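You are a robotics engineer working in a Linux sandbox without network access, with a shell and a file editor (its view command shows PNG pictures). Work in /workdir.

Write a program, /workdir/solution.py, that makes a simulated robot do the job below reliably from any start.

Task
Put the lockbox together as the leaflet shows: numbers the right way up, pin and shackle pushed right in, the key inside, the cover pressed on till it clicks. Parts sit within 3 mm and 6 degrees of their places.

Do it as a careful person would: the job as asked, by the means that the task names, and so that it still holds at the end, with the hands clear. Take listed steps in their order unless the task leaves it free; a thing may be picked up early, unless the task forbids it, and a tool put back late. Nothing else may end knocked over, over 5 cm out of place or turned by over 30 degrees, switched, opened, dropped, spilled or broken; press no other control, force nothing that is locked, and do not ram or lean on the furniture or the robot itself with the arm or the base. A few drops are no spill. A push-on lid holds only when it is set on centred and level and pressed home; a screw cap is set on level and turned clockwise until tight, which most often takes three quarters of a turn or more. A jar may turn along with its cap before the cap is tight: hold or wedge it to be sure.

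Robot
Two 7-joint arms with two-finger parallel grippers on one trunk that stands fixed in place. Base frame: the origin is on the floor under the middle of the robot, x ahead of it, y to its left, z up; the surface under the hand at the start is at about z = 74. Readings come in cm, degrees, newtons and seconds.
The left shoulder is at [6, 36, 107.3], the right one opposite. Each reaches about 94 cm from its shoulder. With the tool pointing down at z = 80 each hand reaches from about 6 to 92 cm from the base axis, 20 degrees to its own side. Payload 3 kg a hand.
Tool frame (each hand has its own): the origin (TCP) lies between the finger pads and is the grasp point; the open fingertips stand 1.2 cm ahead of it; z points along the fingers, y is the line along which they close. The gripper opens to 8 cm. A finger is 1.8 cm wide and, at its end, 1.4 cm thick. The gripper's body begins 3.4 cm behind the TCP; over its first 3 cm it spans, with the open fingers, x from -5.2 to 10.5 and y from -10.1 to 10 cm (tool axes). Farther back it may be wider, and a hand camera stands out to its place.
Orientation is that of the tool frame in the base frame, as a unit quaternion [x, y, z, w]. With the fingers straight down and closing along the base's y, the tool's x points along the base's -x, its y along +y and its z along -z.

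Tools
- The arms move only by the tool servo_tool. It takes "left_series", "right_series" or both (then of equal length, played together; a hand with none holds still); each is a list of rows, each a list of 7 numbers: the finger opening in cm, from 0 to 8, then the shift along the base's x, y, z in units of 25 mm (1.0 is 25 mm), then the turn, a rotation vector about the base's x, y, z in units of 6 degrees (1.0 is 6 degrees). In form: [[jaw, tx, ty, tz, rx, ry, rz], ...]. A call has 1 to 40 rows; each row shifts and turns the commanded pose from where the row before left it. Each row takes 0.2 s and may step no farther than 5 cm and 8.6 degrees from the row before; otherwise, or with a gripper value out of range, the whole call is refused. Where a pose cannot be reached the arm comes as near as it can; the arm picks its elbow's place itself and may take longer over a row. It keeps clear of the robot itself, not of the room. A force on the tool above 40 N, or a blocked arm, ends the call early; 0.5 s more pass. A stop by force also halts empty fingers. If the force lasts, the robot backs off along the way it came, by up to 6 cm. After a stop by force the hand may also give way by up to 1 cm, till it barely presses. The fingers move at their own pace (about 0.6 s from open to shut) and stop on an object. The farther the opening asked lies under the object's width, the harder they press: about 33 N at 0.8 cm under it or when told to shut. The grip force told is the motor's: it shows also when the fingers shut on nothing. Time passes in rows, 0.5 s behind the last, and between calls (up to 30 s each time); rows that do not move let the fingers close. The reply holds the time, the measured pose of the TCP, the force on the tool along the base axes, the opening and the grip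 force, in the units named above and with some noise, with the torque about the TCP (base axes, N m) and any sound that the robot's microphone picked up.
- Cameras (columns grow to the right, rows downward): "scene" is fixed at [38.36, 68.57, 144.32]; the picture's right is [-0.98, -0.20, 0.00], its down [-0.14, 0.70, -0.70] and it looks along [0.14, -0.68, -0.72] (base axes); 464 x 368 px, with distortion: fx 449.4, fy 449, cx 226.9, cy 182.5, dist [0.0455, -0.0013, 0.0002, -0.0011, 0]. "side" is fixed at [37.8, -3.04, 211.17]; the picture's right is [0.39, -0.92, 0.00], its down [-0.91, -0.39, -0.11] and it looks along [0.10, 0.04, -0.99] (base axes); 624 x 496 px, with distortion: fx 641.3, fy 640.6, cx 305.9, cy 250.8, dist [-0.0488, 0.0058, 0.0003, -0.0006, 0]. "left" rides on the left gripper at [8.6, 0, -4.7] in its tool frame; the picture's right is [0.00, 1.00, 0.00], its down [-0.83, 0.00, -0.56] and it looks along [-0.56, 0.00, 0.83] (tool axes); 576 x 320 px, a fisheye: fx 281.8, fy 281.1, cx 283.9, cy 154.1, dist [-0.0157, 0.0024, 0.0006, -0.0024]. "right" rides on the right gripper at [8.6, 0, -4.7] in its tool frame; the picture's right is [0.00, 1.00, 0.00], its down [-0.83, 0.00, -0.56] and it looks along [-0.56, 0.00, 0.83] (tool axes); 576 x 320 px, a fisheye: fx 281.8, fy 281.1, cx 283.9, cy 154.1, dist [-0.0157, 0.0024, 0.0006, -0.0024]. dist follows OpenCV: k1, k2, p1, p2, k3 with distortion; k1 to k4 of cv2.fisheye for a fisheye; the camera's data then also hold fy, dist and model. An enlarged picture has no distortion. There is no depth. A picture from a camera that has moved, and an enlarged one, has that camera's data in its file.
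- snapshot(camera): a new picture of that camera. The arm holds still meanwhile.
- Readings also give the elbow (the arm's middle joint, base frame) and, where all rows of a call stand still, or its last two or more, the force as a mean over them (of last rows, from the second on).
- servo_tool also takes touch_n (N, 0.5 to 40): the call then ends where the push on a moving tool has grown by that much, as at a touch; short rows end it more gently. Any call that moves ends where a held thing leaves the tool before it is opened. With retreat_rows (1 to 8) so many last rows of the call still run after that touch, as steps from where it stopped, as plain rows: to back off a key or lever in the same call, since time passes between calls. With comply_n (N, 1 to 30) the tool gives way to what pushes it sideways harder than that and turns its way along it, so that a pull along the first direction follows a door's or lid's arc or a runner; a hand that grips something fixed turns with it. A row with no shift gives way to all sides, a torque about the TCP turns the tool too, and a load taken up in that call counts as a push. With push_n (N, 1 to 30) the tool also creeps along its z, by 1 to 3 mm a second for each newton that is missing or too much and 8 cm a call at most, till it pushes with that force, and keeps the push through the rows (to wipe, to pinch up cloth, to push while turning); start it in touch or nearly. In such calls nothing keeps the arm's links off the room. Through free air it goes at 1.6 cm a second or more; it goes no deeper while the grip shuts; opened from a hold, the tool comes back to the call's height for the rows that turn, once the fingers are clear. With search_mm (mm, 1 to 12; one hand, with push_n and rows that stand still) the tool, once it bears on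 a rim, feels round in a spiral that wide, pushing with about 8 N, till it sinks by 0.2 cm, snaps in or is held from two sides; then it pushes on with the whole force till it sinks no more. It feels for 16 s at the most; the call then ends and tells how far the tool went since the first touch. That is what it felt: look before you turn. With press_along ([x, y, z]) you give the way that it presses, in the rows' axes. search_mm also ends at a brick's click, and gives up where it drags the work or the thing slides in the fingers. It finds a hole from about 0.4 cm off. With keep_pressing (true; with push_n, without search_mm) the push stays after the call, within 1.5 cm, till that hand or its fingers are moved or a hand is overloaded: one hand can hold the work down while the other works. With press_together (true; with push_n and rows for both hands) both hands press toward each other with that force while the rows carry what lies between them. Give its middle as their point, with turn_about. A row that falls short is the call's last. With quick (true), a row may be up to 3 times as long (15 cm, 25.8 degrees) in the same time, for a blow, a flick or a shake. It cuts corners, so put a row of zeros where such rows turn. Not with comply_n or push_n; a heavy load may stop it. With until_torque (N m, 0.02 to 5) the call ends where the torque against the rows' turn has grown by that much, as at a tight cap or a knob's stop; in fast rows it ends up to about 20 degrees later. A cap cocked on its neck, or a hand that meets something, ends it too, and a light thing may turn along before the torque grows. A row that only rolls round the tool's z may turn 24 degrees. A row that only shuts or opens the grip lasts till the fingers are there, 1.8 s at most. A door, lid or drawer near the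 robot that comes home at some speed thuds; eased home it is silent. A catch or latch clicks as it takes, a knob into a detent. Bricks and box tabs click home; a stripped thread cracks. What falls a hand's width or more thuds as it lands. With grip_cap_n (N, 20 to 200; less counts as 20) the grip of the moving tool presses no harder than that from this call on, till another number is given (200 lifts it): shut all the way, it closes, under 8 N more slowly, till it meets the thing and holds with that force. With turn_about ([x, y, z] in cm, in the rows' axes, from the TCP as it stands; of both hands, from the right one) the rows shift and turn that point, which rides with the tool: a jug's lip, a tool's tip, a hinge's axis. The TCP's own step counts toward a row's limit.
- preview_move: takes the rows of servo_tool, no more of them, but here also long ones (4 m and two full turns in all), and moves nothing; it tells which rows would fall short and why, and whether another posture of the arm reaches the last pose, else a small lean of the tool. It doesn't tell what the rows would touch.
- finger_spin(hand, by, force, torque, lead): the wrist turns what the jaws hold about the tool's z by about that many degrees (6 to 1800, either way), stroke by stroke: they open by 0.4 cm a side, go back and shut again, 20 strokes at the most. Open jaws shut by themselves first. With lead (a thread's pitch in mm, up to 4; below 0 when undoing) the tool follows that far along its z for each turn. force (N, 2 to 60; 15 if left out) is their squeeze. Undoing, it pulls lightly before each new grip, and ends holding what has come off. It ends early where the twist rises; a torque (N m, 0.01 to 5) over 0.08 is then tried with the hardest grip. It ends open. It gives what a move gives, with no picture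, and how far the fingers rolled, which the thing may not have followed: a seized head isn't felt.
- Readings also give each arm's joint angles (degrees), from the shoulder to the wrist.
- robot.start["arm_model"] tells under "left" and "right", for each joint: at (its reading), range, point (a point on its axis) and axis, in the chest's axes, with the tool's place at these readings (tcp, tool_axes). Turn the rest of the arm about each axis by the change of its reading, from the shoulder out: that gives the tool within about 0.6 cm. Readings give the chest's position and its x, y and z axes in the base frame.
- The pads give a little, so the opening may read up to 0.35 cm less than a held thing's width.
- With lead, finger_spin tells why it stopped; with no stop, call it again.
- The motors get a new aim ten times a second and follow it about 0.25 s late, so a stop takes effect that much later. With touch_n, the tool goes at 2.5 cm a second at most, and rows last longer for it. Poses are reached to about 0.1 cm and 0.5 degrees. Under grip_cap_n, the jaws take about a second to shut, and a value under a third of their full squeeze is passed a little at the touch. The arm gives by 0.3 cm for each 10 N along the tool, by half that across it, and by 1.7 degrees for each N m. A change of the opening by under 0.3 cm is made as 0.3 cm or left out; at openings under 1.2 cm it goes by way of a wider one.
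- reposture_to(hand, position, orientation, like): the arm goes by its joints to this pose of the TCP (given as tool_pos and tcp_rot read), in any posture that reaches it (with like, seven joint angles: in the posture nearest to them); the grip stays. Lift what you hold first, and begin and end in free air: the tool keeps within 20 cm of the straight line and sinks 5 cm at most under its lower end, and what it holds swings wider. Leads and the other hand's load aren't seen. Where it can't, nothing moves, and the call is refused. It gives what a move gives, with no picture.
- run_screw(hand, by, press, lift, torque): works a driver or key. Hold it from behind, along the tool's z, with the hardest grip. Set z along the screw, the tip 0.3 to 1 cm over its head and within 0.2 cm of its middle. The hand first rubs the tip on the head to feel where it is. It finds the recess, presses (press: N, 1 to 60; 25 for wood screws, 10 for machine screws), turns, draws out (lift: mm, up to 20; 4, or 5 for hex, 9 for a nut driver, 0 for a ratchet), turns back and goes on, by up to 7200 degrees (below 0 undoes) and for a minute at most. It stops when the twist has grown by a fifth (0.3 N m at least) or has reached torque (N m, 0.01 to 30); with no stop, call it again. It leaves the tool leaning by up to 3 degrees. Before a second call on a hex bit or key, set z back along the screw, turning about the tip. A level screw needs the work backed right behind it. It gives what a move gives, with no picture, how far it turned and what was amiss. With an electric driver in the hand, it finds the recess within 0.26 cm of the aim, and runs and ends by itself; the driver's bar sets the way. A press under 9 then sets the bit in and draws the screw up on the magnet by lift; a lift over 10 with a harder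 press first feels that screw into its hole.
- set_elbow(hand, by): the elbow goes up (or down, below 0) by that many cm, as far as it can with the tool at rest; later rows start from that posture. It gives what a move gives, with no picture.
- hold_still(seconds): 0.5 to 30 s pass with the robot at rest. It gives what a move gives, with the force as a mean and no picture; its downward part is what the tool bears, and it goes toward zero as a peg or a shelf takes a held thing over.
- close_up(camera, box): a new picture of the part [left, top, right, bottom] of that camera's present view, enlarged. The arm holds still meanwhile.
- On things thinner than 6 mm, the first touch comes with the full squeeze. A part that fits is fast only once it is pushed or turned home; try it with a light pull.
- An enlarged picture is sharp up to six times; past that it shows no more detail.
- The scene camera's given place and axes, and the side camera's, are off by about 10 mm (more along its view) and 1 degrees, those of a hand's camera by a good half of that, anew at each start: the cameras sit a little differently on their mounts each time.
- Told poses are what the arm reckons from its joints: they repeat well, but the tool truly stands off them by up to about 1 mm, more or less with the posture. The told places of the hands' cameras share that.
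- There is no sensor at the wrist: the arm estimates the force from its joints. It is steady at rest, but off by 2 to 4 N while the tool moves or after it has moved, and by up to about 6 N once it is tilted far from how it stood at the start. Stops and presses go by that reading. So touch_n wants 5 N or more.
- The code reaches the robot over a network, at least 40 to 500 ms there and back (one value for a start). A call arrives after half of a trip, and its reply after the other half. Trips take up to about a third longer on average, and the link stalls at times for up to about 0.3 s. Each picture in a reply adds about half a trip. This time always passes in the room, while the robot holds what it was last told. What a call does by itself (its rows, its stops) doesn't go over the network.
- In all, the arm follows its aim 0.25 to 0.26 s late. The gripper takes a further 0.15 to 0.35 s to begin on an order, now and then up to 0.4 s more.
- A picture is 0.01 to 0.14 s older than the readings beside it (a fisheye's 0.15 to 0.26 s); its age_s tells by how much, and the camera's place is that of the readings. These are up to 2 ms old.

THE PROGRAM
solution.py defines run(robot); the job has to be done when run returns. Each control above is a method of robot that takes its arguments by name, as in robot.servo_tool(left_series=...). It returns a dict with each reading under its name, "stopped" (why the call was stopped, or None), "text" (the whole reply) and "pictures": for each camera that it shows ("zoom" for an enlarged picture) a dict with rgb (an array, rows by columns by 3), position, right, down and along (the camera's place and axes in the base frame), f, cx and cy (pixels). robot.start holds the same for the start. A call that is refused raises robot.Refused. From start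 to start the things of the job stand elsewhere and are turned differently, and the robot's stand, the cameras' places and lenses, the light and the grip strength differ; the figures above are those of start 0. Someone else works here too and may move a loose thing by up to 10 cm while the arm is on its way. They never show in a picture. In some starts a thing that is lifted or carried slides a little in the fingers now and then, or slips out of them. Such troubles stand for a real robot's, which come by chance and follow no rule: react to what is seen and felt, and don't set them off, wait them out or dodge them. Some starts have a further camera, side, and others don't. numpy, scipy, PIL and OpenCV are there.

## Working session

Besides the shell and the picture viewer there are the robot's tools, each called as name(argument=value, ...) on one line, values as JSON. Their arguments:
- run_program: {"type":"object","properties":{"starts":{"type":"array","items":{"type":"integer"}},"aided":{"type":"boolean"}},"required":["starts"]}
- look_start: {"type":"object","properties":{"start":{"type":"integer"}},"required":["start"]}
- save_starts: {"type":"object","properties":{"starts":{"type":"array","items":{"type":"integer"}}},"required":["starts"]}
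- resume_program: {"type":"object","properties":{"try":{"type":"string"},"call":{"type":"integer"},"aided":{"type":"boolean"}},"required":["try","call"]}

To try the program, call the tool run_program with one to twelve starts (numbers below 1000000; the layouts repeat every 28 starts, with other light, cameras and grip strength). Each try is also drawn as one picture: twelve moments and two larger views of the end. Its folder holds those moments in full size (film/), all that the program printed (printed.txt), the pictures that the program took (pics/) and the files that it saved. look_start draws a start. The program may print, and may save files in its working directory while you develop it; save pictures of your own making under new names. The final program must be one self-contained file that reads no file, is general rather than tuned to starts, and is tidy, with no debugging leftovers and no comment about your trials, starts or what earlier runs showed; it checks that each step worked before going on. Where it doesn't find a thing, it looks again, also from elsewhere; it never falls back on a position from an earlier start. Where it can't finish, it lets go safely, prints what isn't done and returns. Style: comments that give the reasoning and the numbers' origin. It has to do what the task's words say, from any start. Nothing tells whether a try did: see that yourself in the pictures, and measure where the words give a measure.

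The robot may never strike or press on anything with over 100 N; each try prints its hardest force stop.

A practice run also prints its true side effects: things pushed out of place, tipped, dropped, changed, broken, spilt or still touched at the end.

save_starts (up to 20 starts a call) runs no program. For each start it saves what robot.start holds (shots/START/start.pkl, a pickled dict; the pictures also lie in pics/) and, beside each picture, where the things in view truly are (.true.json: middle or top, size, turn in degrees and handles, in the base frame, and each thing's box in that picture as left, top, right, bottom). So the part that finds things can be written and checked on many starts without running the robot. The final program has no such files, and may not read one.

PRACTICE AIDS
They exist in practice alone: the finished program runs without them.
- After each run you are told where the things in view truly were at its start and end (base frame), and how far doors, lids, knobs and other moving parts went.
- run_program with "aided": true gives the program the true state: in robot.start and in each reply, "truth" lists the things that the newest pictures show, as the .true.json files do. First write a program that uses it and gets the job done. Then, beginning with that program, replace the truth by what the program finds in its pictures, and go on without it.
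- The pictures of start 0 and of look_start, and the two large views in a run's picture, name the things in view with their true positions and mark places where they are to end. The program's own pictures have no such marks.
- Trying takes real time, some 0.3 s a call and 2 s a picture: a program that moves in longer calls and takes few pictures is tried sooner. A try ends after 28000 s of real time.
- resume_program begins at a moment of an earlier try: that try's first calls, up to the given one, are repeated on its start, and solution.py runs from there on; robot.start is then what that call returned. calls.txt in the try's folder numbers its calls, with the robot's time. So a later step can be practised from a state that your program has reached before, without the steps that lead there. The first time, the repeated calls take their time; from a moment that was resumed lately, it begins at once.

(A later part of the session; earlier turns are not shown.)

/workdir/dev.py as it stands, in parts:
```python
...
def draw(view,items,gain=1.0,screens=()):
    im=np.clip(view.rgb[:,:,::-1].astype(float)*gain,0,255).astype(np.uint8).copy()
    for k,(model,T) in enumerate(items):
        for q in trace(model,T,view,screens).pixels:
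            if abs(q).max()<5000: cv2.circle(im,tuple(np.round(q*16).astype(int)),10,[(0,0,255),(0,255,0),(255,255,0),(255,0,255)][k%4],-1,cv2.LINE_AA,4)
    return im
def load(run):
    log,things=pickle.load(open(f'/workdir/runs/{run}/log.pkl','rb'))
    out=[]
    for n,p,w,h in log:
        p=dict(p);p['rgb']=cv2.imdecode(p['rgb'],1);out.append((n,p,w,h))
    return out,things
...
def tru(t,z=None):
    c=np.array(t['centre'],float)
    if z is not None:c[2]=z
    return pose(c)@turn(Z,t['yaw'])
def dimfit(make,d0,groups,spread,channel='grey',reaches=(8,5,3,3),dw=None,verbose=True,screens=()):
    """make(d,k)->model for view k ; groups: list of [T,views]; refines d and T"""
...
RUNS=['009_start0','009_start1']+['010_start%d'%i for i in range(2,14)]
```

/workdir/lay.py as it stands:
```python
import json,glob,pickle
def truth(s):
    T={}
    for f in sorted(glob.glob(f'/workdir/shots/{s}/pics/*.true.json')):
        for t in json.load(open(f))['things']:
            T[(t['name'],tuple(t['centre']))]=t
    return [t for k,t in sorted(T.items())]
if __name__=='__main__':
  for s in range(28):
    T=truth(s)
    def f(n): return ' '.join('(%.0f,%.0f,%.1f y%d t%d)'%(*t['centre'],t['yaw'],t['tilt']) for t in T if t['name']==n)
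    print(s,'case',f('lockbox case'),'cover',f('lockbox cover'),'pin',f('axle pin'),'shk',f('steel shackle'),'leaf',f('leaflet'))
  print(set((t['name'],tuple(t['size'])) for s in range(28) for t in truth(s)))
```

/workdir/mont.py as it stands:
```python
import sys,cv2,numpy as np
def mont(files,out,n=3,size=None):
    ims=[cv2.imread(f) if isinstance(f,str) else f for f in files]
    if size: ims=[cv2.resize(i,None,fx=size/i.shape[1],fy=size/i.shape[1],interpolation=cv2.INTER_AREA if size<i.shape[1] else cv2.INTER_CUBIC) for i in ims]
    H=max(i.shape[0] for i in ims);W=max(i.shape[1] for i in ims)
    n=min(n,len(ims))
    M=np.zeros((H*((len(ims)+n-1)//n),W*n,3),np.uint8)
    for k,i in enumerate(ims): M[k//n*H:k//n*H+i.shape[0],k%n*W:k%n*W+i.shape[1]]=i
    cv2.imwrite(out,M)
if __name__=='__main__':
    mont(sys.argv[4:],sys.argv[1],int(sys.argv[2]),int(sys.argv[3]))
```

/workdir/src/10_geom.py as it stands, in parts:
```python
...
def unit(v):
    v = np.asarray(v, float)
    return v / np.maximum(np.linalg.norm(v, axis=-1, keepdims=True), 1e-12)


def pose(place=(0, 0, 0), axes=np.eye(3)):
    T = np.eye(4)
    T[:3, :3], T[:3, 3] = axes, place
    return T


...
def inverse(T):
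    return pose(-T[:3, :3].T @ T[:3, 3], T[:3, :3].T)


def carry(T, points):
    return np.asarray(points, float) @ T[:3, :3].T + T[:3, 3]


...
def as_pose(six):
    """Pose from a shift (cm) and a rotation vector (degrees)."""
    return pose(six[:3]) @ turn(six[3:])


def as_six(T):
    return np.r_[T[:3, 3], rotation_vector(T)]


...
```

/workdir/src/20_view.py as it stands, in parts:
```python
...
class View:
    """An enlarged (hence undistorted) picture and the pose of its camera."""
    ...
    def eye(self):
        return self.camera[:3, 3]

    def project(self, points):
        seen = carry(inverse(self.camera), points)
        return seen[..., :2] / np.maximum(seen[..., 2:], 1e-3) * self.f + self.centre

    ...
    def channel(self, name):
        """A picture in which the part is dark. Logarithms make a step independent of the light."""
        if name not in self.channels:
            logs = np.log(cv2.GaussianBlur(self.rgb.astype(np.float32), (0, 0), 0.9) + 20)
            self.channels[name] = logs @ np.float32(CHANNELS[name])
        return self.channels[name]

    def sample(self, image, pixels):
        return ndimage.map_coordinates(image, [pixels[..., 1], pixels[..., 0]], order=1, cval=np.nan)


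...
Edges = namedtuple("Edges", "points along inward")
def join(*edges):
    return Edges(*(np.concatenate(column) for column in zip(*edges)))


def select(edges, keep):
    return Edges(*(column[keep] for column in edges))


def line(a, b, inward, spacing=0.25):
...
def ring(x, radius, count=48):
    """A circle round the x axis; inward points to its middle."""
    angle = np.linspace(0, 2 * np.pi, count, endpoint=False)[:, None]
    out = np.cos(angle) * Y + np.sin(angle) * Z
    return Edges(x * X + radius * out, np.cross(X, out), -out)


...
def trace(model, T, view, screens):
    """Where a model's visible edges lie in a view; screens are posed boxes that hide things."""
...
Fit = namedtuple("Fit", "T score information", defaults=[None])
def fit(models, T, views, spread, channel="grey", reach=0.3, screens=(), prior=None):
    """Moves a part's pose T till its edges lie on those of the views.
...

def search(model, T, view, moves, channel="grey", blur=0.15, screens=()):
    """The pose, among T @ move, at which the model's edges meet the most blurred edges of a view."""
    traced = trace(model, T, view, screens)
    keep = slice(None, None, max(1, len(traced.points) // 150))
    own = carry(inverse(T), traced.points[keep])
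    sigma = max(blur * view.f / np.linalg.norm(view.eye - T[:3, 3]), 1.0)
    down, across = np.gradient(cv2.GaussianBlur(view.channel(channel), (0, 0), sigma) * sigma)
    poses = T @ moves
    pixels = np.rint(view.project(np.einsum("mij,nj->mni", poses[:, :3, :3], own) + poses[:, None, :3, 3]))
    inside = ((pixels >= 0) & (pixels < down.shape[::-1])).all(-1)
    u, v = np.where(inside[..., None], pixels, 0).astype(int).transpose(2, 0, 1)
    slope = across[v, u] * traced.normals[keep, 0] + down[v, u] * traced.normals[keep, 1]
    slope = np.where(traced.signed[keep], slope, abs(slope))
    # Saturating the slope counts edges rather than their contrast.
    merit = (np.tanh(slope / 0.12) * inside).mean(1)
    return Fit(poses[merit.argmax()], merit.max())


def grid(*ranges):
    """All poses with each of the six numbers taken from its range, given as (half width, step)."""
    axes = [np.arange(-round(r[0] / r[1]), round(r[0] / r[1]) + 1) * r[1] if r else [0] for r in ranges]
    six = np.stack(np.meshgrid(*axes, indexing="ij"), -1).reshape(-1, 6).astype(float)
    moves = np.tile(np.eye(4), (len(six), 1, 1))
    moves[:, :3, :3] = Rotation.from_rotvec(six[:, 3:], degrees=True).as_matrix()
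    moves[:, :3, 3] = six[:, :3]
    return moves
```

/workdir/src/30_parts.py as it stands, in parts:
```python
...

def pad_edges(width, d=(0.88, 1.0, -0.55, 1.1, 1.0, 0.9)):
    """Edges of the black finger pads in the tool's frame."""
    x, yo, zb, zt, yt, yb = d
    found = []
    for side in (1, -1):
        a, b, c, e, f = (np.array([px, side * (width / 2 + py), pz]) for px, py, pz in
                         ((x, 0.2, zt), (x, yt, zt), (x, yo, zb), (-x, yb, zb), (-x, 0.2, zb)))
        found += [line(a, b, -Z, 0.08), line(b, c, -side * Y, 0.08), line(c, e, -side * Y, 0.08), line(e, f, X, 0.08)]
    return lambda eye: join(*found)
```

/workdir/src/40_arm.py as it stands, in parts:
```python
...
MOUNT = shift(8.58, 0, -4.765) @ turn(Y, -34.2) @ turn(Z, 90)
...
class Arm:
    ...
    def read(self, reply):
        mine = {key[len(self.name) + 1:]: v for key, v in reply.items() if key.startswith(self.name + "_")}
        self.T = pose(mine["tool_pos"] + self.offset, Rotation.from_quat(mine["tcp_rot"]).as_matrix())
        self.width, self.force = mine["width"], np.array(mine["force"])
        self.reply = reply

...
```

View /workdir/v/a.png

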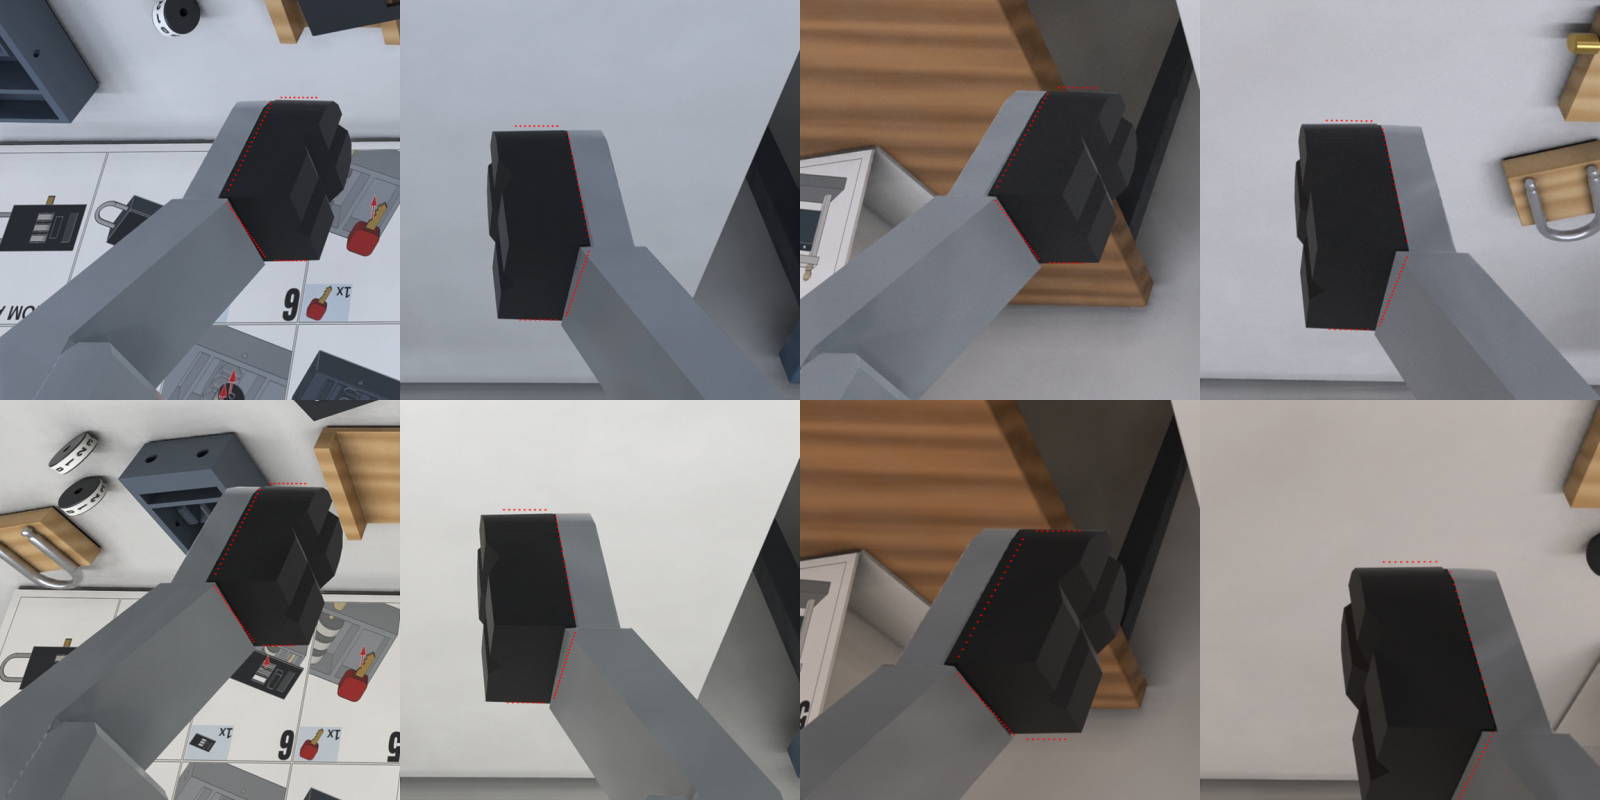

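```bash
cd /workdir && cat > c2.py <<'EOF'
from dev import *
fing=pickle.load(open('v/fing.pkl','rb'))
out={}
for ri,r in enumerate(RUNS):
    log,th=load(r)
    t=[t for t in th if t['name']=='lockbox case'][0];T0=tru(t,77.8)
    P=[(p,h) for n,p,w,h in log if n=='lockbox case'];h=P[0][1]
    F=fing[2*ri+(h=='right')];corr=inverse(MOUNT)@inverse(pose(F[:3,3]))@MOUNT
    S=[]
    for p,_ in P:
        v=View(p,corr);s=search(case_edges,T0,v,grid((1.5,.1),(1.5,.1),0,0,0,(3,1.5)))
        f=fit(case_edges,s.T,[v],(1,1,1,2,2,2),reach=.4);f=fit(case_edges,f.T,[v],(1,1,1,2,2,2),reach=.1);S.append((v,f))
    def res(x):
        c=as_pose(x[:6]);C=T0@as_pose([x[6],x[7],0,0,0,x[8]]);o=[]
        for v,f in S:
            o.append(as_six(inverse(C)@v.told@c@inverse(v.camera)@f.T)/[.05,.05,.05,.2,.2,.15]*(f.score>.7))
        return np.concatenate(o+[x[:6]/[1,1,1,1,1,1]])
    s=least_squares(res,np.r_[as_six(corr),0,0,0],loss='soft_l1')
    c=as_pose(s.x[:6]);cov=np.linalg.inv(s.jac.T@s.jac)
    print(r,h,len(S),np.round([f.score for v,f in S],2),'tool',as_six(MOUNT@inverse(c)@inverse(MOUNT)),'case',s.x[6:],'rms',np.sqrt((s.fun[:-6].reshape(-1,6)**2).mean(0))*[.05,.05,.05,.2,.2,.15])
    print('      finger',as_six(F),'sd',np.sqrt(np.diag(cov))[:6])
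    out[r]=(h,c,T0@as_pose([*s.x[6:8],0,0,0,s.x[8]]))
pickle.dump(out,open('v/casecal.pkl','wb'))
EOF
time python3 c2.py
```

```text
009_start0 right 5 [1.   0.89 0.87 1.   0.95] tool [-0.038 -0.118  0.005 -0.846 -0.227 -0.354] case [-0.027  0.031 -0.631] rms [0.007 0.036 0.029 0.233 0.103 0.102]
      finger [-0.215 -0.078  0.078 -0.637 -0.155  0.382] sd [0.144 0.053 0.027 0.11  0.337 0.564]
009_start1 left 5 [1.   0.99 0.86 1.   0.95] tool [-0.517 -0.264  0.438 -0.45  -0.179 -0.155] case [-0.126 -0.089 -0.235] rms [0.045 0.023 0.026 0.163 0.18  0.071]
      finger [-0.724 -0.264  0.608 -0.354 -0.318 -0.289] sd [0.144 0.064 0.028 0.138 0.321 0.574]
010_start2 left 5 [1.   0.99 0.94 0.98 0.89] tool [-0.062  0.2    0.606 -0.158 -0.512  0.534] case [ 0.085 -0.074 -0.174] rms [0.025 0.009 0.025 0.158 0.251 0.076]
      finger [-0.238  0.17   0.67  -0.314 -0.305  0.113] sd [0.137 0.058 0.026 0.124 0.319 0.589]
010_start3 left 4 [0.97 0.98 0.87 0.94] tool [-0.372 -0.563  0.115  0.607 -0.236  0.64 ] case [-0.081  0.104 -0.097] rms [0.035 0.016 0.028 0.14  0.146 0.051]
      finger [-0.488 -0.579  0.17   0.349 -0.333 -1.1  ] sd [0.211 0.064 0.032 0.135 0.485 0.758]
010_start4 right 5 [0.89 1.   0.96 0.99 0.98] tool [-0.624 -0.023  0.531 -0.061  0.359  0.668] case [0.072 0.026 0.061] rms [0.021 0.014 0.025 0.075 0.123 0.093]
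      finger [-0.785 -0.025  0.621 -0.183 -0.3    0.235] sd [0.133 0.052 0.027 0.105 0.296 0.534]
010_start5 left 5 [0.9  0.93 0.99 1.   0.86] tool [-0.509 -0.611 -0.347  0.156 -0.611  0.352] case [ 0.046 -0.027 -0.548] rms [0.033 0.016 0.039 0.165 0.179 0.087]
      finger [-0.651 -0.585 -0.288 -0.061 -0.399 -1.112] sd [0.123 0.054 0.03  0.111 0.27  0.508]
010_start6 left 4 [0.99 1.   1.   1.  ] tool [-0.17   0.424 -0.318  0.411  0.065 -0.11 ] case [0.002 0.082 0.412] rms [0.012 0.006 0.026 0.049 0.099 0.207]
      finger [-0.323  0.431 -0.28  -0.096 -0.69  -1.796] sd [0.191 0.054 0.03  0.115 0.45  0.716]
010_start7 right 5 [1.   0.88 0.88 1.   0.99] tool [ 0.128 -0.168 -0.46   0.048  0.259 -0.329] case [ 0.    -0.095  0.385] rms [0.027 0.02  0.033 0.103 0.134 0.04 ]
      finger [-0.045 -0.172 -0.35   0.239 -0.736  1.166] sd [0.139 0.053 0.03  0.111 0.33  0.566]
010_start8 right 4 [1.   0.9  0.93 0.88] tool [-0.854 -0.164  0.56  -0.657 -0.331  0.435] case [0.049 0.078 0.05 ] rms [0.026 0.021 0.053 0.117 0.167 0.104]
      finger [-1.023 -0.144  0.65  -0.681 -0.413  0.219] sd [0.219 0.063 0.035 0.132 0.489 0.79 ]
010_start9 left 5 [0.88 1.   0.92 1.   1.  ] tool [0.071 0.01  0.776 0.137 0.56  0.142] case [ 0.085  0.045 -0.627] rms [0.031 0.02  0.042 0.138 0.128 0.153]
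      finger [-0.144  0.044  0.911 -0.145 -0.241 -0.082] sd [0.121 0.055 0.032 0.109 0.285 0.502]
010_start10 right 5 [0.85 0.91 0.82 0.98 0.75] tool [-1.004  0.272  0.572  0.095 -0.574 -0.232] case [-0.052  0.033 -0.456] rms [0.037 0.022 0.051 0.195 0.157 0.163]
      finger [-1.232  0.312  0.623  0.055  0.192  0.637] sd [0.145 0.058 0.03  0.115 0.316 0.556]
010_start11 left 5 [0.96 1.   0.98 1.   0.98] tool [ 0.641 -0.168 -1.184  0.136  0.308  0.125] case [ 0.046 -0.001 -0.423] rms [0.03  0.007 0.014 0.067 0.121 0.028]
      finger [ 0.602 -0.193 -1.094 -0.141 -0.925 -0.418] sd [0.115 0.048 0.025 0.105 0.281 0.497]
010_start12 left 5 [0.89 0.99 1.   1.   0.9 ] tool [ 0.214 -0.168 -0.419 -0.089  0.032 -0.311] case [-0.056 -0.057  0.349] rms [0.028 0.032 0.031 0.097 0.282 0.047]
      finger [ 0.039 -0.141 -0.285  0.118 -0.962  0.963] sd [0.121 0.055 0.028 0.117 0.285 0.545]
010_start13 right 5 [0.98 0.88 0.98 0.99 0.96] tool [ 0.96  -0.25   0.069 -0.358  0.005 -0.206] case [ 0.098 -0.026  0.213] rms [0.033 0.021 0.017 0.188 0.125 0.057]
      finger [ 0.665 -0.234  0.039 -0.103 -0.206  0.309] sd [0.133 0.055 0.026 0.119 0.325 0.566]
real	0m19.184s
user	0m18.906s
sys	0m0.464s
```

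```bash
cd /workdir && cat > c3.py <<'EOF'
from dev import *
cal=pickle.load(open('v/casecal.pkl','rb'))
G=[]
for r in RUNS:
    log,th=load(r);h,c,_=cal[r];vs=[]
    for n,p,w,hh in log:
        if n=='finger' and hh==h:
            v=View(p);v.camera=v.told=MOUNT@c;v.w=w;vs.append(v)
    G.append([np.eye(4),vs])
def ln(a,b,i):
    a,b=np.array(a),np.array(b);sh=np.linspace(.12,.88,14)[:,None];return Edges(a+sh*(b-a),unit(b-a)+0*sh,i+0*sh)
def make(d,v):
    x,yo,zb,zt,yt,yb,xf,yo2=d;w=v.w;E=[]
    for s in(1,-1):
        P=lambda a,b,c:(a,s*(w/2+b),c)
        E+=[ln(P(x,yo,zb),P(x,yt,zt),-Y*s),ln(P(x,yo2,zb),P(-xf,yb,zb),-Y*s),ln(P(-xf,yb,zb),P(-xf,.2,zb),X),ln(P(x,yt,zt),P(x,.2,zt),-Z)]
    E=join(*E);return lambda e:E
d=dimfit(make,[.88,.92,-.54,1.0,.92,.82,.88,.85],G,(.1,.05,.04,.15,.3,.5),reaches=(16,12,8,5,3,3,3,3),dw=[100,2,2,2,2,2,100,2])
A=np.array([as_six(g[0]) for g in G]);print(A,A.mean(0),A.std(0))
ims=[draw(g[1][i],[(make(d,g[1][i]),g[0])]) for g in G[:4] for i in(0,3)]
mont(ims,'v/a.png',4,400)
EOF
time python3 c3.py
```

```text
16 d [ 0.852  0.934 -0.59   0.959  0.935  0.807  0.842  0.808] med 3.48
12 d [ 0.842  0.937 -0.598  0.962  0.938  0.801  0.831  0.801] med 0.45
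8 d [ 0.842  0.936 -0.598  0.962  0.938  0.801  0.831  0.801] med 0.36
5 d [ 0.843  0.936 -0.598  0.961  0.938  0.802  0.833  0.801] med 0.34
3 d [ 0.847  0.935 -0.596  0.959  0.937  0.804  0.837  0.803] med 0.33
3 d [ 0.849  0.935 -0.595  0.958  0.936  0.805  0.839  0.804] med 0.32
3 d [ 0.85   0.934 -0.595  0.957  0.936  0.805  0.84   0.804] med 0.31
3 d [ 0.851  0.934 -0.595  0.956  0.936  0.806  0.841  0.804] med 0.31
[[ 0.086  0.045 -0.019 -0.016  0.105  0.174]
 [ 0.053  0.008  0.069  0.018  0.066 -0.206]
 [ 0.049 -0.03  -0.029 -0.015  0.119 -0.052]
 [ 0.121 -0.009 -0.045 -0.052  0.088  0.027]
 [ 0.091 -0.005 -0.011 -0.04   0.084 -0.276]
 [ 0.104  0.035 -0.018 -0.022 -0.01   0.063]
 [ 0.111 -0.009 -0.054 -0.03  -0.002  0.104]
 [ 0.076  0.004  0.032 -0.003 -0.133 -0.013]
 [ 0.102  0.022 -0.012 -0.003  0.038 -0.215]
 [ 0.021  0.035  0.023 -0.109  0.09   0.137]
 [ 0.093  0.031 -0.05  -0.085 -0.027  0.296]
 [ 0.091  0.01   0.055 -0.054  0.024  0.049]
 [ 0.064  0.036  0.055  0.081  0.175 -0.342]
 [-0.059  0.024  0.003  0.019 -0.024  0.03 ]] [ 0.072  0.014 -0.    -0.022  0.042 -0.016] [0.045 0.021 0.039 0.045 0.075 0.177]
real	0m5.155s
user	0m5.160s
sys	0m0.200s
```

```bash
cd /workdir && python3 - <<'EOF'
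s=open('src/30_parts.py').read()
i=s.index('def pad_edges')
s=s[:i]+'''def pad_edges(width):
    """The black finger pads' edges on the camera's side, in the tool's frame."""
    found = []
    for side in (1, -1):
        def corner(x, y, z):
            return x, side * (width / 2 + y), z
        found += [line(corner(0.85, 0.2, 0.957), corner(0.85, 0.935, 0.957), -Z, 0.06),
                  line(corner(0.85, 0.935, 0.957), corner(0.85, 0.935, -0.595), -side * Y, 0.1),
                  line(corner(0.85, 0.805, -0.595), corner(-0.84, 0.805, -0.595), -side * Y, 0.1),
                  line(corner(-0.84, 0.805, -0.595), corner(-0.84, 0.2, -0.595), X, 0.06)]
    return lambda eye: join(*found)
'''
open('src/30_parts.py','w').write(s)

s=open('src/20_view.py').read()
i=s.index('def search(');j=s.index('def grid(')
s=s[:i]+'''def search(models, T, views, moves, channel="grey", blur=0.15, screens=()):
    """The pose, among T @ move, at which the part's edges meet the most blurred edges of the views."""
    models = models if isinstance(models, list) else [models] * len(views)
    poses, merit = T @ moves, np.zeros(len(moves))
    for model, view in zip(models, views):
        traced = trace(model, T, view, screens)
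        keep = slice(None, None, 1 + len(traced.points) // 120)
        own = carry(inverse(T), traced.points[keep])
        sigma = max(blur * view.f / np.linalg.norm(view.eye - T[:3, 3]), 1.0)
        down, across = np.gradient(cv2.GaussianBlur(view.channel(channel), (0, 0), sigma) * sigma)
        pixels = np.rint(view.project(own @ poses[:, :3, :3].transpose(0, 2, 1) + poses[:, None, :3, 3]))
        inside = ((pixels >= 0) & (pixels < down.shape[::-1])).all(-1)
        u, v = np.where(inside[..., None], pixels, 0).astype(int).transpose(2, 0, 1)
        slope = across[v, u] * traced.normals[keep, 0] + down[v, u] * traced.normals[keep, 1]
        slope = np.where(traced.signed[keep], slope, abs(slope))
        # Saturating the slope counts edges rather than their contrast.
        merit += (np.tanh(slope / 0.12) * inside).sum(1) / max(len(own), 1) / len(views)
    return Fit(poses[merit.argmax()], merit.max())


'''+s[j:]
open('src/20_view.py','w').write(s)
EOF
cat > c4.py <<'EOF'
from dev import *
import time
cal=pickle.load(open('v/casecal.pkl','rb'))
out={}
for r in RUNS:
    log,th=load(r)
    for h in('left','right'):
        vs=[];ms=[]
        for n,p,w,hh in log:
            if n=='finger' and hh==h:
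                v=View(p);v.camera=v.told=MOUNT;v.w=w;vs.append(v);ms.append(pad_edges(w))
        t0=time.time()
        s=search(ms,np.eye(4),vs,grid((1.8,.15),(1.5,.15),(1.8,.15),0,0,0),blur=.12)
        f=fit(ms,s.T,vs,(1,1,1,.6,.6,.6),reach=.15);f=fit(ms,f.T,vs,(1,1,1,.6,.6,.6),reach=.05,prior=s.T)
        c=inverse(MOUNT)@inverse(f.T)@MOUNT;out[r,h]=c
        print(r,h,round(s.score,2),as_six(f.T),round(f.score,2),np.sqrt(np.diag(np.linalg.inv(f.information)))[3:],round(time.time()-t0,1))
        if cal[r][0]!=h: continue
        t=[t for t in th if t['name']=='lockbox case'][0];T0=tru(t,77.8);S=[]
        for n,p,w,hh in log:
            if n=='lockbox case':
                v=View(p,c);g=fit(case_edges,cal[r][2],[v],(1,1,1,2,2,2),reach=.4);g=fit(case_edges,g.T,[v],(1,1,1,2,2,2),reach=.1);S.append((v,g))
        Lf=np.linalg.cholesky(np.linalg.inv(np.linalg.inv(f.information)+np.diag([.01,.01,.01,.1,.2,.1])**2)).T
        def res(x):
            c=as_pose(x[:6]);C=T0@as_pose([x[6],x[7],x[9],0,0,x[8]]);o=[]
            for v,g in S: o.append(as_six(inverse(C)@v.told@c@inverse(v.camera)@g.T)/[.04,.04,.04,.2,.2,.12]*(g.score>.7))
            return np.concatenate(o+[Lf@as_six(MOUNT@c@inverse(MOUNT)@f.T)])
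        s=least_squares(res,np.r_[as_six(c),0,0,0,0],loss='soft_l1');c2=as_pose(s.x[:6]);out[r,h]=c2
        print('     joint-finger',as_six(MOUNT@c2@inverse(MOUNT)@f.T),'case',s.x[6:],'rms',np.sqrt((s.fun[:-6].reshape(-1,6)**2).mean(0))*[.04,.04,.04,.2,.2,.12])
pickle.dump(out,open('v/cal.pkl','wb'))
EOF
time python3 c4.py
```

```text
009_start0 left 0.49 [-0.642 -0.075  0.385 -0.049 -0.26   0.269] 1.0 [0.053 0.248 0.092] 0.6
009_start0 right 0.48 [ 0.049 -0.073 -0.015 -0.841 -0.018 -0.15 ] 1.0 [0.047 0.23  0.081] 0.5
     joint-finger [ 0.007  0.002 -0.001 -0.015  0.328 -0.02 ] case [-0.005  0.007 -0.414 -0.029] rms [0.037 0.042 0.026 0.298 0.102 0.103]
009_start1 left 0.48 [-0.464 -0.255  0.508 -0.428 -0.065 -0.351] 0.98 [0.054 0.26  0.091] 0.5
     joint-finger [ 0.005  0.001 -0.001 -0.011  0.227 -0.022] case [-0.145 -0.095 -0.409  0.064] rms [0.046 0.025 0.023 0.148 0.222 0.07 ]
009_start1 right 0.42 [ 0.784  0.337 -1.1   -0.342  0.217  0.193] 0.82 [0.034 0.203 0.09 ] 0.6
010_start2 left 0.47 [-0.012  0.17   0.578 -0.208 -0.122  0.437] 0.82 [0.06  0.302 0.099] 0.5
     joint-finger [ 0.003 -0.002 -0.002 -0.006  0.481 -0.009] case [ 0.097 -0.063 -0.254 -0.034] rms [0.032 0.017 0.024 0.164 0.256 0.072]
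010_start2 right 0.49 [-0.313 -0.007  0.21  -0.537 -0.269 -0.138] 1.0 [0.051 0.238 0.088] 0.5
010_start3 left 0.49 [-0.248 -0.571  0.07   0.518 -0.1    0.624] 0.94 [0.049 0.24  0.085] 0.5
     joint-finger [ 0.009  0.001 -0.001 -0.041  0.347 -0.03 ] case [-0.036  0.117 -0.081 -0.066] rms [0.054 0.039 0.027 0.088 0.285 0.049]
010_start3 right 0.41 [ 0.621  0.532 -1.202  0.058 -0.02  -0.383] 0.76 [0.034 0.207 0.081] 0.5
010_start4 left 0.46 [ 0.062  0.108 -0.326  0.596 -0.153  0.397] 0.97 [0.047 0.225 0.086] 0.5
010_start4 right 0.49 [-0.532 -0.028  0.519 -0.117  0.383  0.358] 1.0 [0.054 0.252 0.093] 0.5
     joint-finger [ 0.008  0.001 -0.001 -0.068  0.16  -0.064] case [ 0.103  0.032 -0.187 -0.024] rms [0.031 0.04  0.02  0.107 0.185 0.092]
010_start5 left 0.49 [-0.405 -0.575 -0.365  0.121 -0.543  0.361] 0.94 [0.043 0.211 0.097] 0.6
     joint-finger [ 0.009  0.002 -0.001 -0.03   0.205 -0.042] case [ 0.033  0.015 -0.499 -0.03 ] rms [0.056 0.042 0.034 0.14  0.247 0.086]
010_start5 right 0.49 [-0.381 -0.168 -0.518 -0.264 -0.117  0.031] 0.9 [0.046 0.221 0.099] 0.5
010_start6 left 0.47 [-0.057  0.414 -0.373  0.367  0.039 -0.014] 0.89 [0.05  0.226 0.089] 0.5
     joint-finger [ 0.009 -0.001 -0.    -0.008  0.146  0.009] case [-0.014  0.045  0.503 -0.07 ] rms [0.05  0.02  0.024 0.138 0.161 0.208]
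010_start6 right 0.37 [ 0.704 -0.646 -1.341  0.416 -0.365 -0.119] 0.76 [0.042 0.225 0.084] 0.6
010_start7 left 0.48 [-0.076  0.097 -0.091  0.605 -0.003  0.245] 1.0 [0.046 0.225 0.083] 0.5
010_start7 right 0.49 [ 0.205 -0.165 -0.427  0.05  -0.058 -0.34 ] 0.98 [0.044 0.227 0.083] 0.5
     joint-finger [ 0.007  0.    -0.    -0.002 -0.159 -0.001] case [-0.009 -0.116  0.376  0.021] rms [0.037 0.026 0.031 0.094 0.212 0.04 ]
010_start8 left 0.49 [ 0.177 -0.071 -0.459 -0.173  0.401 -0.306] 0.99 [0.045 0.215 0.084] 0.5
010_start8 right 0.49 [-0.752 -0.141  0.548 -0.652 -0.209  0.218] 0.99 [0.056 0.261 0.095] 0.5
     joint-finger [ 0.008  0.002 -0.001 -0.029  0.308 -0.05 ] case [ 0.026  0.058 -0.12  -0.028] rms [0.04  0.046 0.05  0.055 0.284 0.105]
010_start9 left 0.49 [ 0.093  0.044  0.799 -0.007  0.509  0.241] 0.99 [0.057 0.278 0.09 ] 0.5
     joint-finger [ 0.003  0.002 -0.001 -0.125 -0.013 -0.064] case [ 0.102  0.04  -0.475  0.028] rms [0.035 0.022 0.041 0.147 0.123 0.155]
010_start9 right 0.49 [ 0.405  0.304  0.186  0.016 -0.175  0.099] 0.9 [0.054 0.257 0.089] 0.5
010_start10 left 0.48 [-0.333 -0.355 -0.263 -0.364 -0.117  0.313] 0.97 [0.049 0.227 0.092] 0.5
010_start10 right 0.49 [-0.904  0.297  0.518 -0.123 -0.362 -0.125] 0.87 [0.063 0.267 0.111] 0.5
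     joint-finger [ 0.008  0.001 -0.002 -0.145  0.358 -0.086] case [-0.078  0.01  -0.268 -0.07 ] rms [0.05  0.046 0.05  0.138 0.251 0.165]
010_start11 left 0.41 [ 0.736 -0.157 -1.131  0.033  0.232  0.074] 0.82 [0.037 0.207 0.084] 0.5
     joint-finger [ 0.009  0.001 -0.    -0.075  0.069 -0.037] case [ 0.079 -0.029 -0.434  0.039] rms [0.039 0.035 0.007 0.085 0.193 0.027]
010_start11 right 0.43 [ 0.276 -0.108 -0.938 -0.118  0.041  0.131] 0.83 [0.04  0.218 0.088] 0.5
010_start12 left 0.47 [ 0.277 -0.132 -0.364  0.01   0.225 -0.622] 0.99 [0.045 0.217 0.08 ] 0.5
     joint-finger [ 0.005  0.003 -0.001 -0.015  0.288 -0.036] case [-0.042 -0.085  0.065  0.051] rms [0.039 0.039 0.027 0.079 0.317 0.047]
010_start12 right 0.48 [-0.048 -0.068 -0.265  0.052 -0.07   0.078] 0.99 [0.052 0.238 0.086] 0.5
010_start13 left 0.49 [-0.574  0.381  0.013  0.246 -0.17   0.295] 1.0 [0.049 0.231 0.096] 0.5
010_start13 right 0.46 [ 0.898 -0.226 -0.055 -0.333  0.134 -0.107] 0.93 [0.044 0.232 0.073] 0.5
     joint-finger [-0.005  0.001 -0.001  0.005 -0.008  0.007] case [ 0.12  -0.038  0.303 -0.105] rms [0.036 0.041 0.021 0.253 0.106 0.055]
real	0m20.137s
user	0m19.156s
sys	0m1.163s
```

```bash
cd /workdir && sed -i 's/corner(0.85,/corner(0.93,/g; s/corner(-0.84,/corner(-0.76,/g' src/30_parts.py && python3 c4.py | grep joint | awk '{print}' | cut -c1-190
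```

```text
     joint-finger [ 0.001  0.003 -0.001 -0.021  0.209 -0.025] case [-0.032  0.02  -0.41  -0.014] rms [0.016 0.038 0.029 0.266 0.083 0.103]
     joint-finger [-0.001  0.001 -0.001 -0.02   0.055 -0.024] case [-0.129 -0.08  -0.408  0.082] rms [0.04  0.02  0.026 0.194 0.157 0.071]
     joint-finger [-0.003 -0.002 -0.001 -0.     0.309 -0.004] case [ 0.078 -0.07  -0.258 -0.016] rms [0.028 0.013 0.025 0.131 0.311 0.072]
     joint-finger [ 0.003  0.    -0.    -0.046  0.211 -0.025] case [-0.068  0.111 -0.086 -0.052] rms [0.041 0.017 0.027 0.09  0.202 0.05 ]
     joint-finger [ 0.001  0.001 -0.001 -0.07   0.041 -0.066] case [ 0.078  0.021 -0.185 -0.01 ] rms [0.023 0.017 0.024 0.091 0.13  0.092]
     joint-finger [ 0.002  0.002 -0.001 -0.045  0.094 -0.045] case [ 0.057 -0.008 -0.498 -0.017] rms [0.045 0.019 0.038 0.162 0.187 0.086]
     joint-finger [ 0.002 -0.001 -0.    -0.012  0.03   0.009] case [ 0.004  0.071  0.503 -0.058] rms [0.018 0.01  0.026 0.069 0.111 0.208]
     joint-finger [ 0.     0.    -0.    -0.004 -0.306 -0.004] case [-0.001 -0.093  0.378  0.037] rms [0.026 0.017 0.033 0.099 0.138 0.04 ]
     joint-finger [ 0.002  0.003 -0.    -0.041  0.16  -0.062] case [ 0.035  0.079 -0.108 -0.015] rms [0.027 0.03  0.052 0.102 0.189 0.105]
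     joint-finger [-0.004  0.002 -0.001 -0.128 -0.15  -0.064] case [ 0.088  0.023 -0.475  0.044] rms [0.033 0.024 0.044 0.113 0.175 0.156]
     joint-finger [ 0.002  0.001 -0.001 -0.175  0.224 -0.087] case [-0.063  0.036 -0.268 -0.053] rms [0.042 0.027 0.051 0.179 0.175 0.163]
     joint-finger [ 0.002  0.001 -0.001 -0.086 -0.043 -0.039] case [ 0.05  -0.013 -0.434  0.054] rms [0.026 0.009 0.012 0.065 0.131 0.027]
     joint-finger [-0.     0.003 -0.001 -0.016  0.163 -0.037] case [-0.069 -0.077  0.066  0.066] rms [0.026 0.031 0.031 0.089 0.317 0.047]
     joint-finger [-0.013  0.    -0.001  0.006 -0.123  0.01 ] case [ 0.143 -0.066  0.3   -0.092] rms [0.045 0.061 0.026 0.311 0.157 0.055]
```

```bash
cd /workdir && cat >> dev.py <<'EOF'
def groups(name,runs=RUNS):
    cal=pickle.load(open('/workdir/v/cal.pkl','rb'));out=[]
    for r in runs:
        log,th=load(r)
        for t in th:
            if t['name']!=name: continue
            C=np.array(t['centre']);vs=[]
            for n,p,w,h in log:
                if n==name:
                    v=View(p,cal[r,h]);v.run=r
                    if np.linalg.norm(carry(inverse(v.told),C)[:2])<2.5: vs.append(v)
            if vs: out.append([tru(t),vs,t,r])
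    return out
def crop(im,view,T,rad):
    c=view.project(T[:3,3]);r=rad*view.f/np.linalg.norm(view.eye-T[:3,3]);k=200/r
    return cv2.warpAffine(im,np.array([[k,0,200-k*c[0]],[0,k,200-k*c[1]]]),(400,400),flags=cv2.INTER_CUBIC)
EOF
cat > d1.py <<'EOF'
from dev import *
def wheel(d):
    R,h,Rf,b,rb=d
    def m(eye):
        s=np.sign(eye[0]);E=[]
        def facing(e): return ((eye-e.points)*-e.inward).sum(1)/np.linalg.norm(eye)
        for side in(1,-1):
            e=ring(side*b,R,60);e=select(e,(facing(e)>.25)&(e.points[:,2]>-1.0));E.append(Edges(e.points,e.along,e.points*0+X*side))
        e=ring(s*h,Rf,60);E.append(select(e,(facing(e)<-.15)&(e.points[:,2]>-1.2)&(abs(eye[0])>2)))
        e=ring(-s*h,Rf,60);E.append(select(e,(facing(e)>.25)&(e.points[:,2]>-1.0)))
        return join(*E)
    return m
G=groups('number wheel');print(len(G))
d=[1.55,.6,1.5,.46,.29]
for g in G:
    s=search(wheel(d),g[0],g[1],grid((.4,.05),(.4,.05),0,0,0,(4,2)),blur=.05);g[0]=s.T
d=dimfit(lambda d,v:wheel(d),d,G,(1,1,.05,.01,.01,3),reaches=(6,4,3,3))
A=np.array([as_six(inverse(tru(g[2]))@g[0]) for g in G]);print(A.mean(0),A.std(0))
print([round(fit(wheel(d),g[0],g[1],(1,1,.1,.01,.01,3),reach=.1).score,2) for g in G])
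mont([crop(draw(v,[(wheel(d),g[0])]),v,g[0],2.4) for g in G[:12:3] for v in g[1][:3]],'v/a.png',4,400)
EOF
time python3 d1.py
```

```text
42
6 d [1.579 0.598 1.526 0.483 0.29 ] med 1.89
4 d [1.59  0.598 1.534 0.488 0.29 ] med 0.77
3 d [1.596 0.597 1.539 0.49  0.29 ] med 0.49
3 d [1.599 0.597 1.542 0.49  0.29 ] med 0.37
[-0.001  0.018  0.008 -0.     0.    -0.051] [0.064 0.073 0.06  0.    0.    0.347]
[np.float64(0.94), np.float64(0.97), np.float64(0.78), np.float64(0.98), np.float64(0.97), np.float64(0.93), np.float64(0.63), np.float64(0.98), np.float64(0.74), np.float64(0.98), np.float64(0.97), np.float64(0.63), np.float64(0.98), np.float64(0.82), np.float64(0.98), np.float64(0.65), np.float64(0.66), np.float64(0.84), np.float64(0.95), np.float64(0.98), np.float64(0.68), np.float64(0.98), np.float64(0.86), np.float64(0.91), np.float64(0.78), np.float64(0.84), np.float64(0.68), np.float64(0.88), np.float64(0.72), np.float64(0.78), np.float64(0.78), np.float64(0.94), np.float64(0.71), np.float64(0.83), np.float64(0.75), np.float64(0.96), np.float64(0.7), np.float64(0.74), np.float64(0.98), np.float64(0.98), np.float64(0.97), np.float64(0.69)]
real	0m7.198s
user	0m6.957s
sys	0m0.460s
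```

View /workdir/v/a.png

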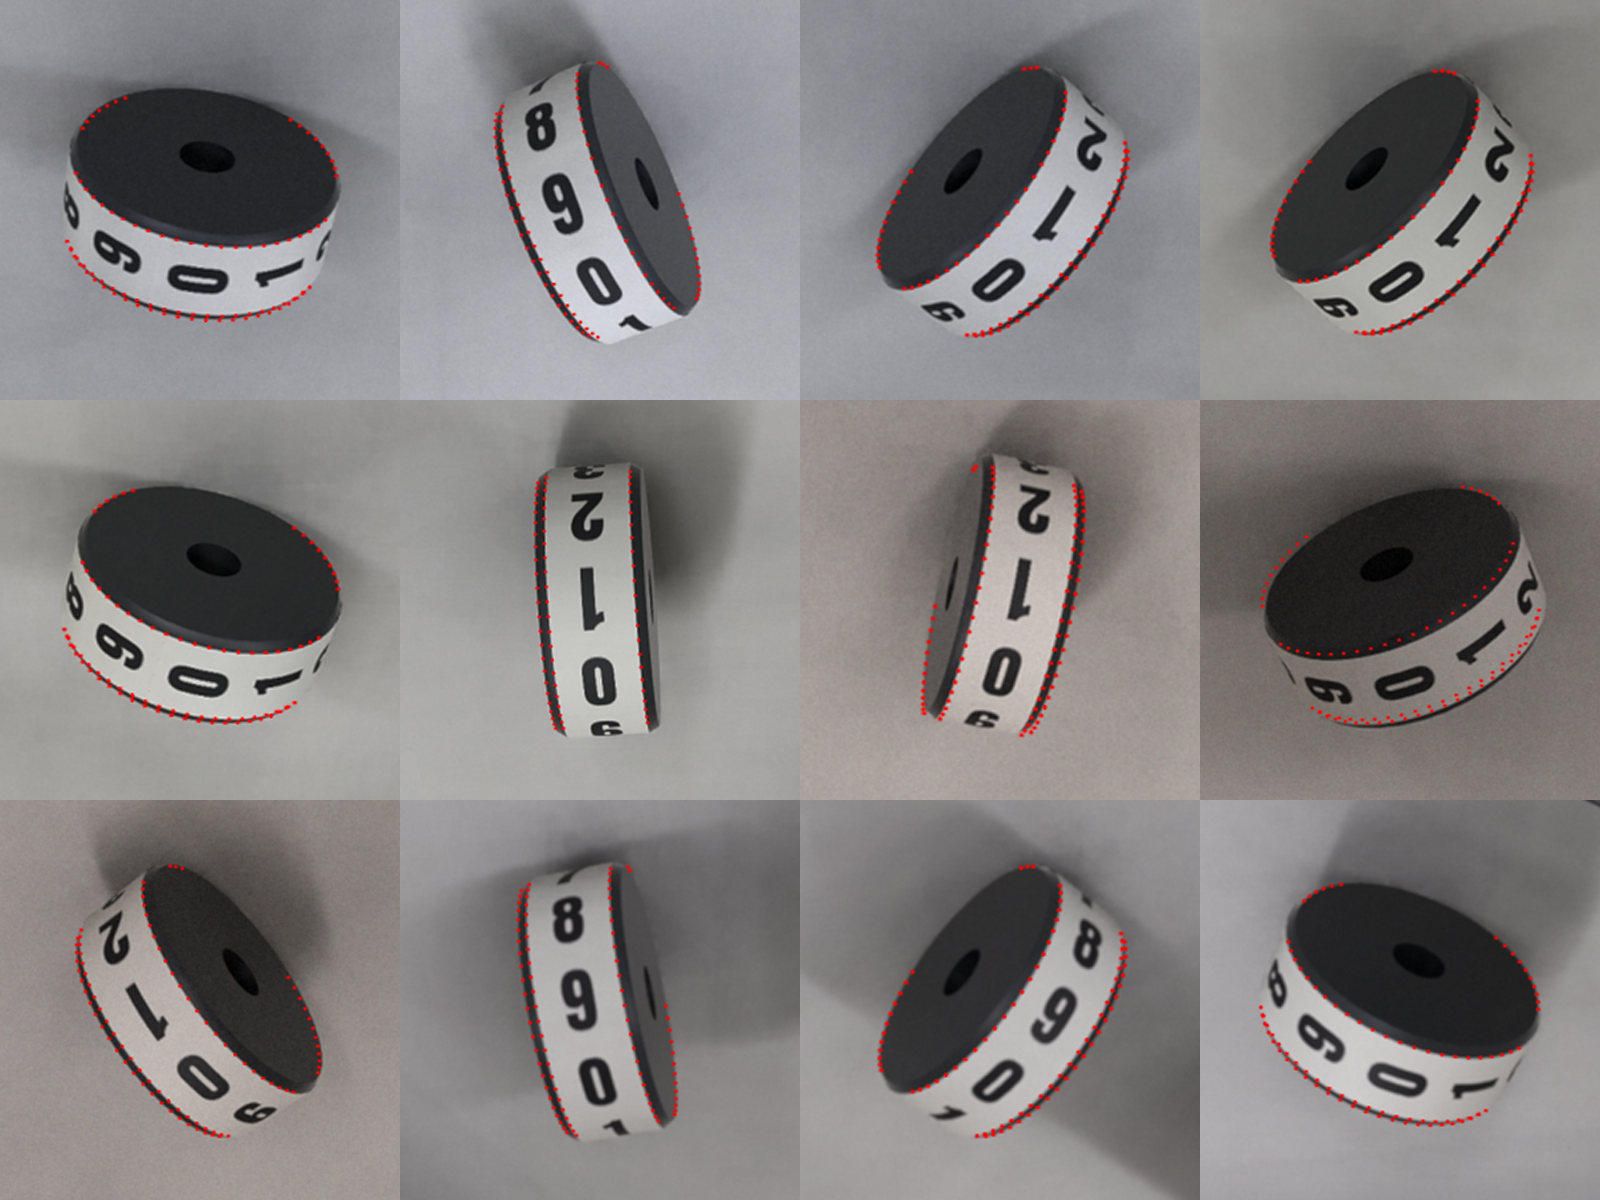

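```bash
cd /workdir && cat >> d1.py <<'EOF'
G1=[[fit(wheel(d),g[0],[v],(1,1,.04,.01,.01,3),reach=.15).T,[v]] for g in G for v in g[1]]
for g in G1: g[0][2,3]=75.55
d=dimfit(lambda d,v:wheel(d),d,G1,(1,1,.01,.01,.01,3),reaches=(6,4,3,3,3))
acc=np.zeros((200,30));cnt=np.zeros((200,30))
a=np.radians(np.arange(200)*1.8-180+.9)[:,None];x=(np.arange(30)-14.5)/30*.98
P=np.stack([x+0*a,-np.sin(a)*d[0]+0*x,np.cos(a)*d[0]+0*x],-1)
strips=[]
for T,(v,) in G1:
    eye=carry(inverse(T),v.eye);N=unit(P*[0,1,1]);w=(unit(eye-P)*N).sum(-1)>.35
    s=v.sample(v.channel('grey'),v.project(carry(T,P)));s=s-np.nanpercentile(s[w],75)
    acc+=np.nan_to_num(s)*w;cnt+=w
m=acc/np.maximum(cnt,1);print(m.min())
pickle.dump((m,cnt),open('v/band.pkl','wb'))
cv2.imwrite('v/a.png',cv2.resize(np.clip(255+m*200,0,255).astype(np.uint8),None,fx=4,fy=4))
EOF
python3 d1.py | tail -6
```

```text
6 d [1.597 0.593 1.546 0.49  0.29 ] med 0.53
4 d [1.597 0.592 1.547 0.489 0.29 ] med 0.17
3 d [1.597 0.592 1.546 0.489 0.29 ] med 0.17
3 d [1.597 0.592 1.546 0.489 0.29 ] med 0.16
3 d [1.597 0.592 1.546 0.489 0.29 ] med 0.16
-1.4403746695745558
```

View /workdir/v/a.png

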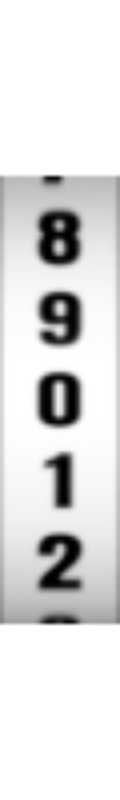

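```bash
cd /workdir && cat > d2.py <<'EOF'
from dev import *
# rectified top views to read off shapes
def ortho(v,T,half,z=0,px=60):
    xs=np.arange(-half[0],half[0],1/px);ys=-np.arange(-half[1],half[1],1/px)
    P=np.stack([*np.meshgrid(xs,ys),np.full((len(ys),len(xs)),z)],-1)
    q=v.project(carry(T,P)).astype(np.float32)
    im=cv2.remap(v.rgb[:,:,::-1].copy(),q[...,0],q[...,1],cv2.INTER_CUBIC)
    for k in range(-9,10):
        cv2.line(im,(int((k+half[0])*px),0),(int((k+half[0])*px),12+8*(k==0)),(0,0,255),1);cv2.line(im,(0,int((k+half[1])*px)),(12+8*(k==0),int((k+half[1])*px)),(0,0,255),1)
    return im
if __name__=='__main__':
  ims=[]
  for name,half in(('axle pin',(5,1.6)),('door key',(5,1.6))):
    for g in groups(name)[:6]:
        print(name,g[2]);ims.append(ortho(g[1][0],g[0],half))
  mont(ims,'v/a.png',3)
  mont([ortho(g[1][0],g[0],(3.6,5)) for g in groups('steel shackle')[:4]],'v/b.png',4)
  a=cv2.imread('v/a.png');b=cv2.imread('v/b.png');mont([a,b],'v/a.png',1)
EOF
python3 d2.py
```

```text
axle pin {'name': 'axle pin', 'centre': [59.7, -18.5, 75.5], 'size': [9.1, 1.3, 1.3], 'yaw': -91.0, 'tilt': 0, 'foot_top_z': [74.8, 76.1]}
axle pin {'name': 'axle pin', 'centre': [40.6, -11.6, 74.5], 'size': [9.1, 1.3, 1.3], 'yaw': 48.0, 'tilt': 26, 'foot_top_z': [73.4, 75.6]}
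axle pin {'name': 'axle pin', 'centre': [54.8, -28.9, 74.5], 'size': [9.1, 1.3, 1.3], 'yaw': 93.0, 'tilt': 26, 'foot_top_z': [73.4, 75.6]}
axle pin {'name': 'axle pin', 'centre': [47.1, -20.7, 74.5], 'size': [9.1, 1.3, 1.3], 'yaw': 31.0, 'tilt': 26, 'foot_top_z': [73.4, 75.6]}
axle pin {'name': 'axle pin', 'centre': [52.9, -16.3, 75.5], 'size': [9.1, 1.3, 1.3], 'yaw': -82.0, 'tilt': 0, 'foot_top_z': [74.8, 76.1]}
axle pin {'name': 'axle pin', 'centre': [52.2, -30.5, 74.5], 'size': [9.1, 1.3, 1.3], 'yaw': -78.0, 'tilt': 26, 'foot_top_z': [73.4, 75.6]}
door key {'name': 'door key', 'centre': [45.2, 4.3, 74.5], 'size': [5.6, 2.6, 1.0], 'yaw': 174.0, 'tilt': 0, 'foot_top_z': [74.0, 75.0]}
door key {'name': 'door key', 'centre': [55.1, 24.1, 74.5], 'size': [5.6, 2.6, 1.0], 'yaw': -18.0, 'tilt': 0, 'foot_top_z': [74.0, 75.0]}
door key {'name': 'door key', 'centre': [50.3, 16.5, 74.5], 'size': [5.6, 2.6, 1.0], 'yaw': 67.0, 'tilt': 0, 'foot_top_z': [74.0, 75.0]}
door key {'name': 'door key', 'centre': [53.6, 1.4, 74.5], 'size': [5.6, 2.6, 1.0], 'yaw': -147.0, 'tilt': 0, 'foot_top_z': [74.0, 75.0]}
door key {'name': 'door key', 'centre': [45.3, 14.4, 74.5], 'size': [5.6, 2.6, 1.0], 'yaw': -152.0, 'tilt': 0, 'foot_top_z': [74.0, 75.0]}
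door key {'name': 'door key', 'centre': [76.3, 11.7, 74.5], 'size': [5.6, 2.6, 1.0], 'yaw': 48.0, 'tilt': 0, 'foot_top_z': [74.0, 75.0]}
```

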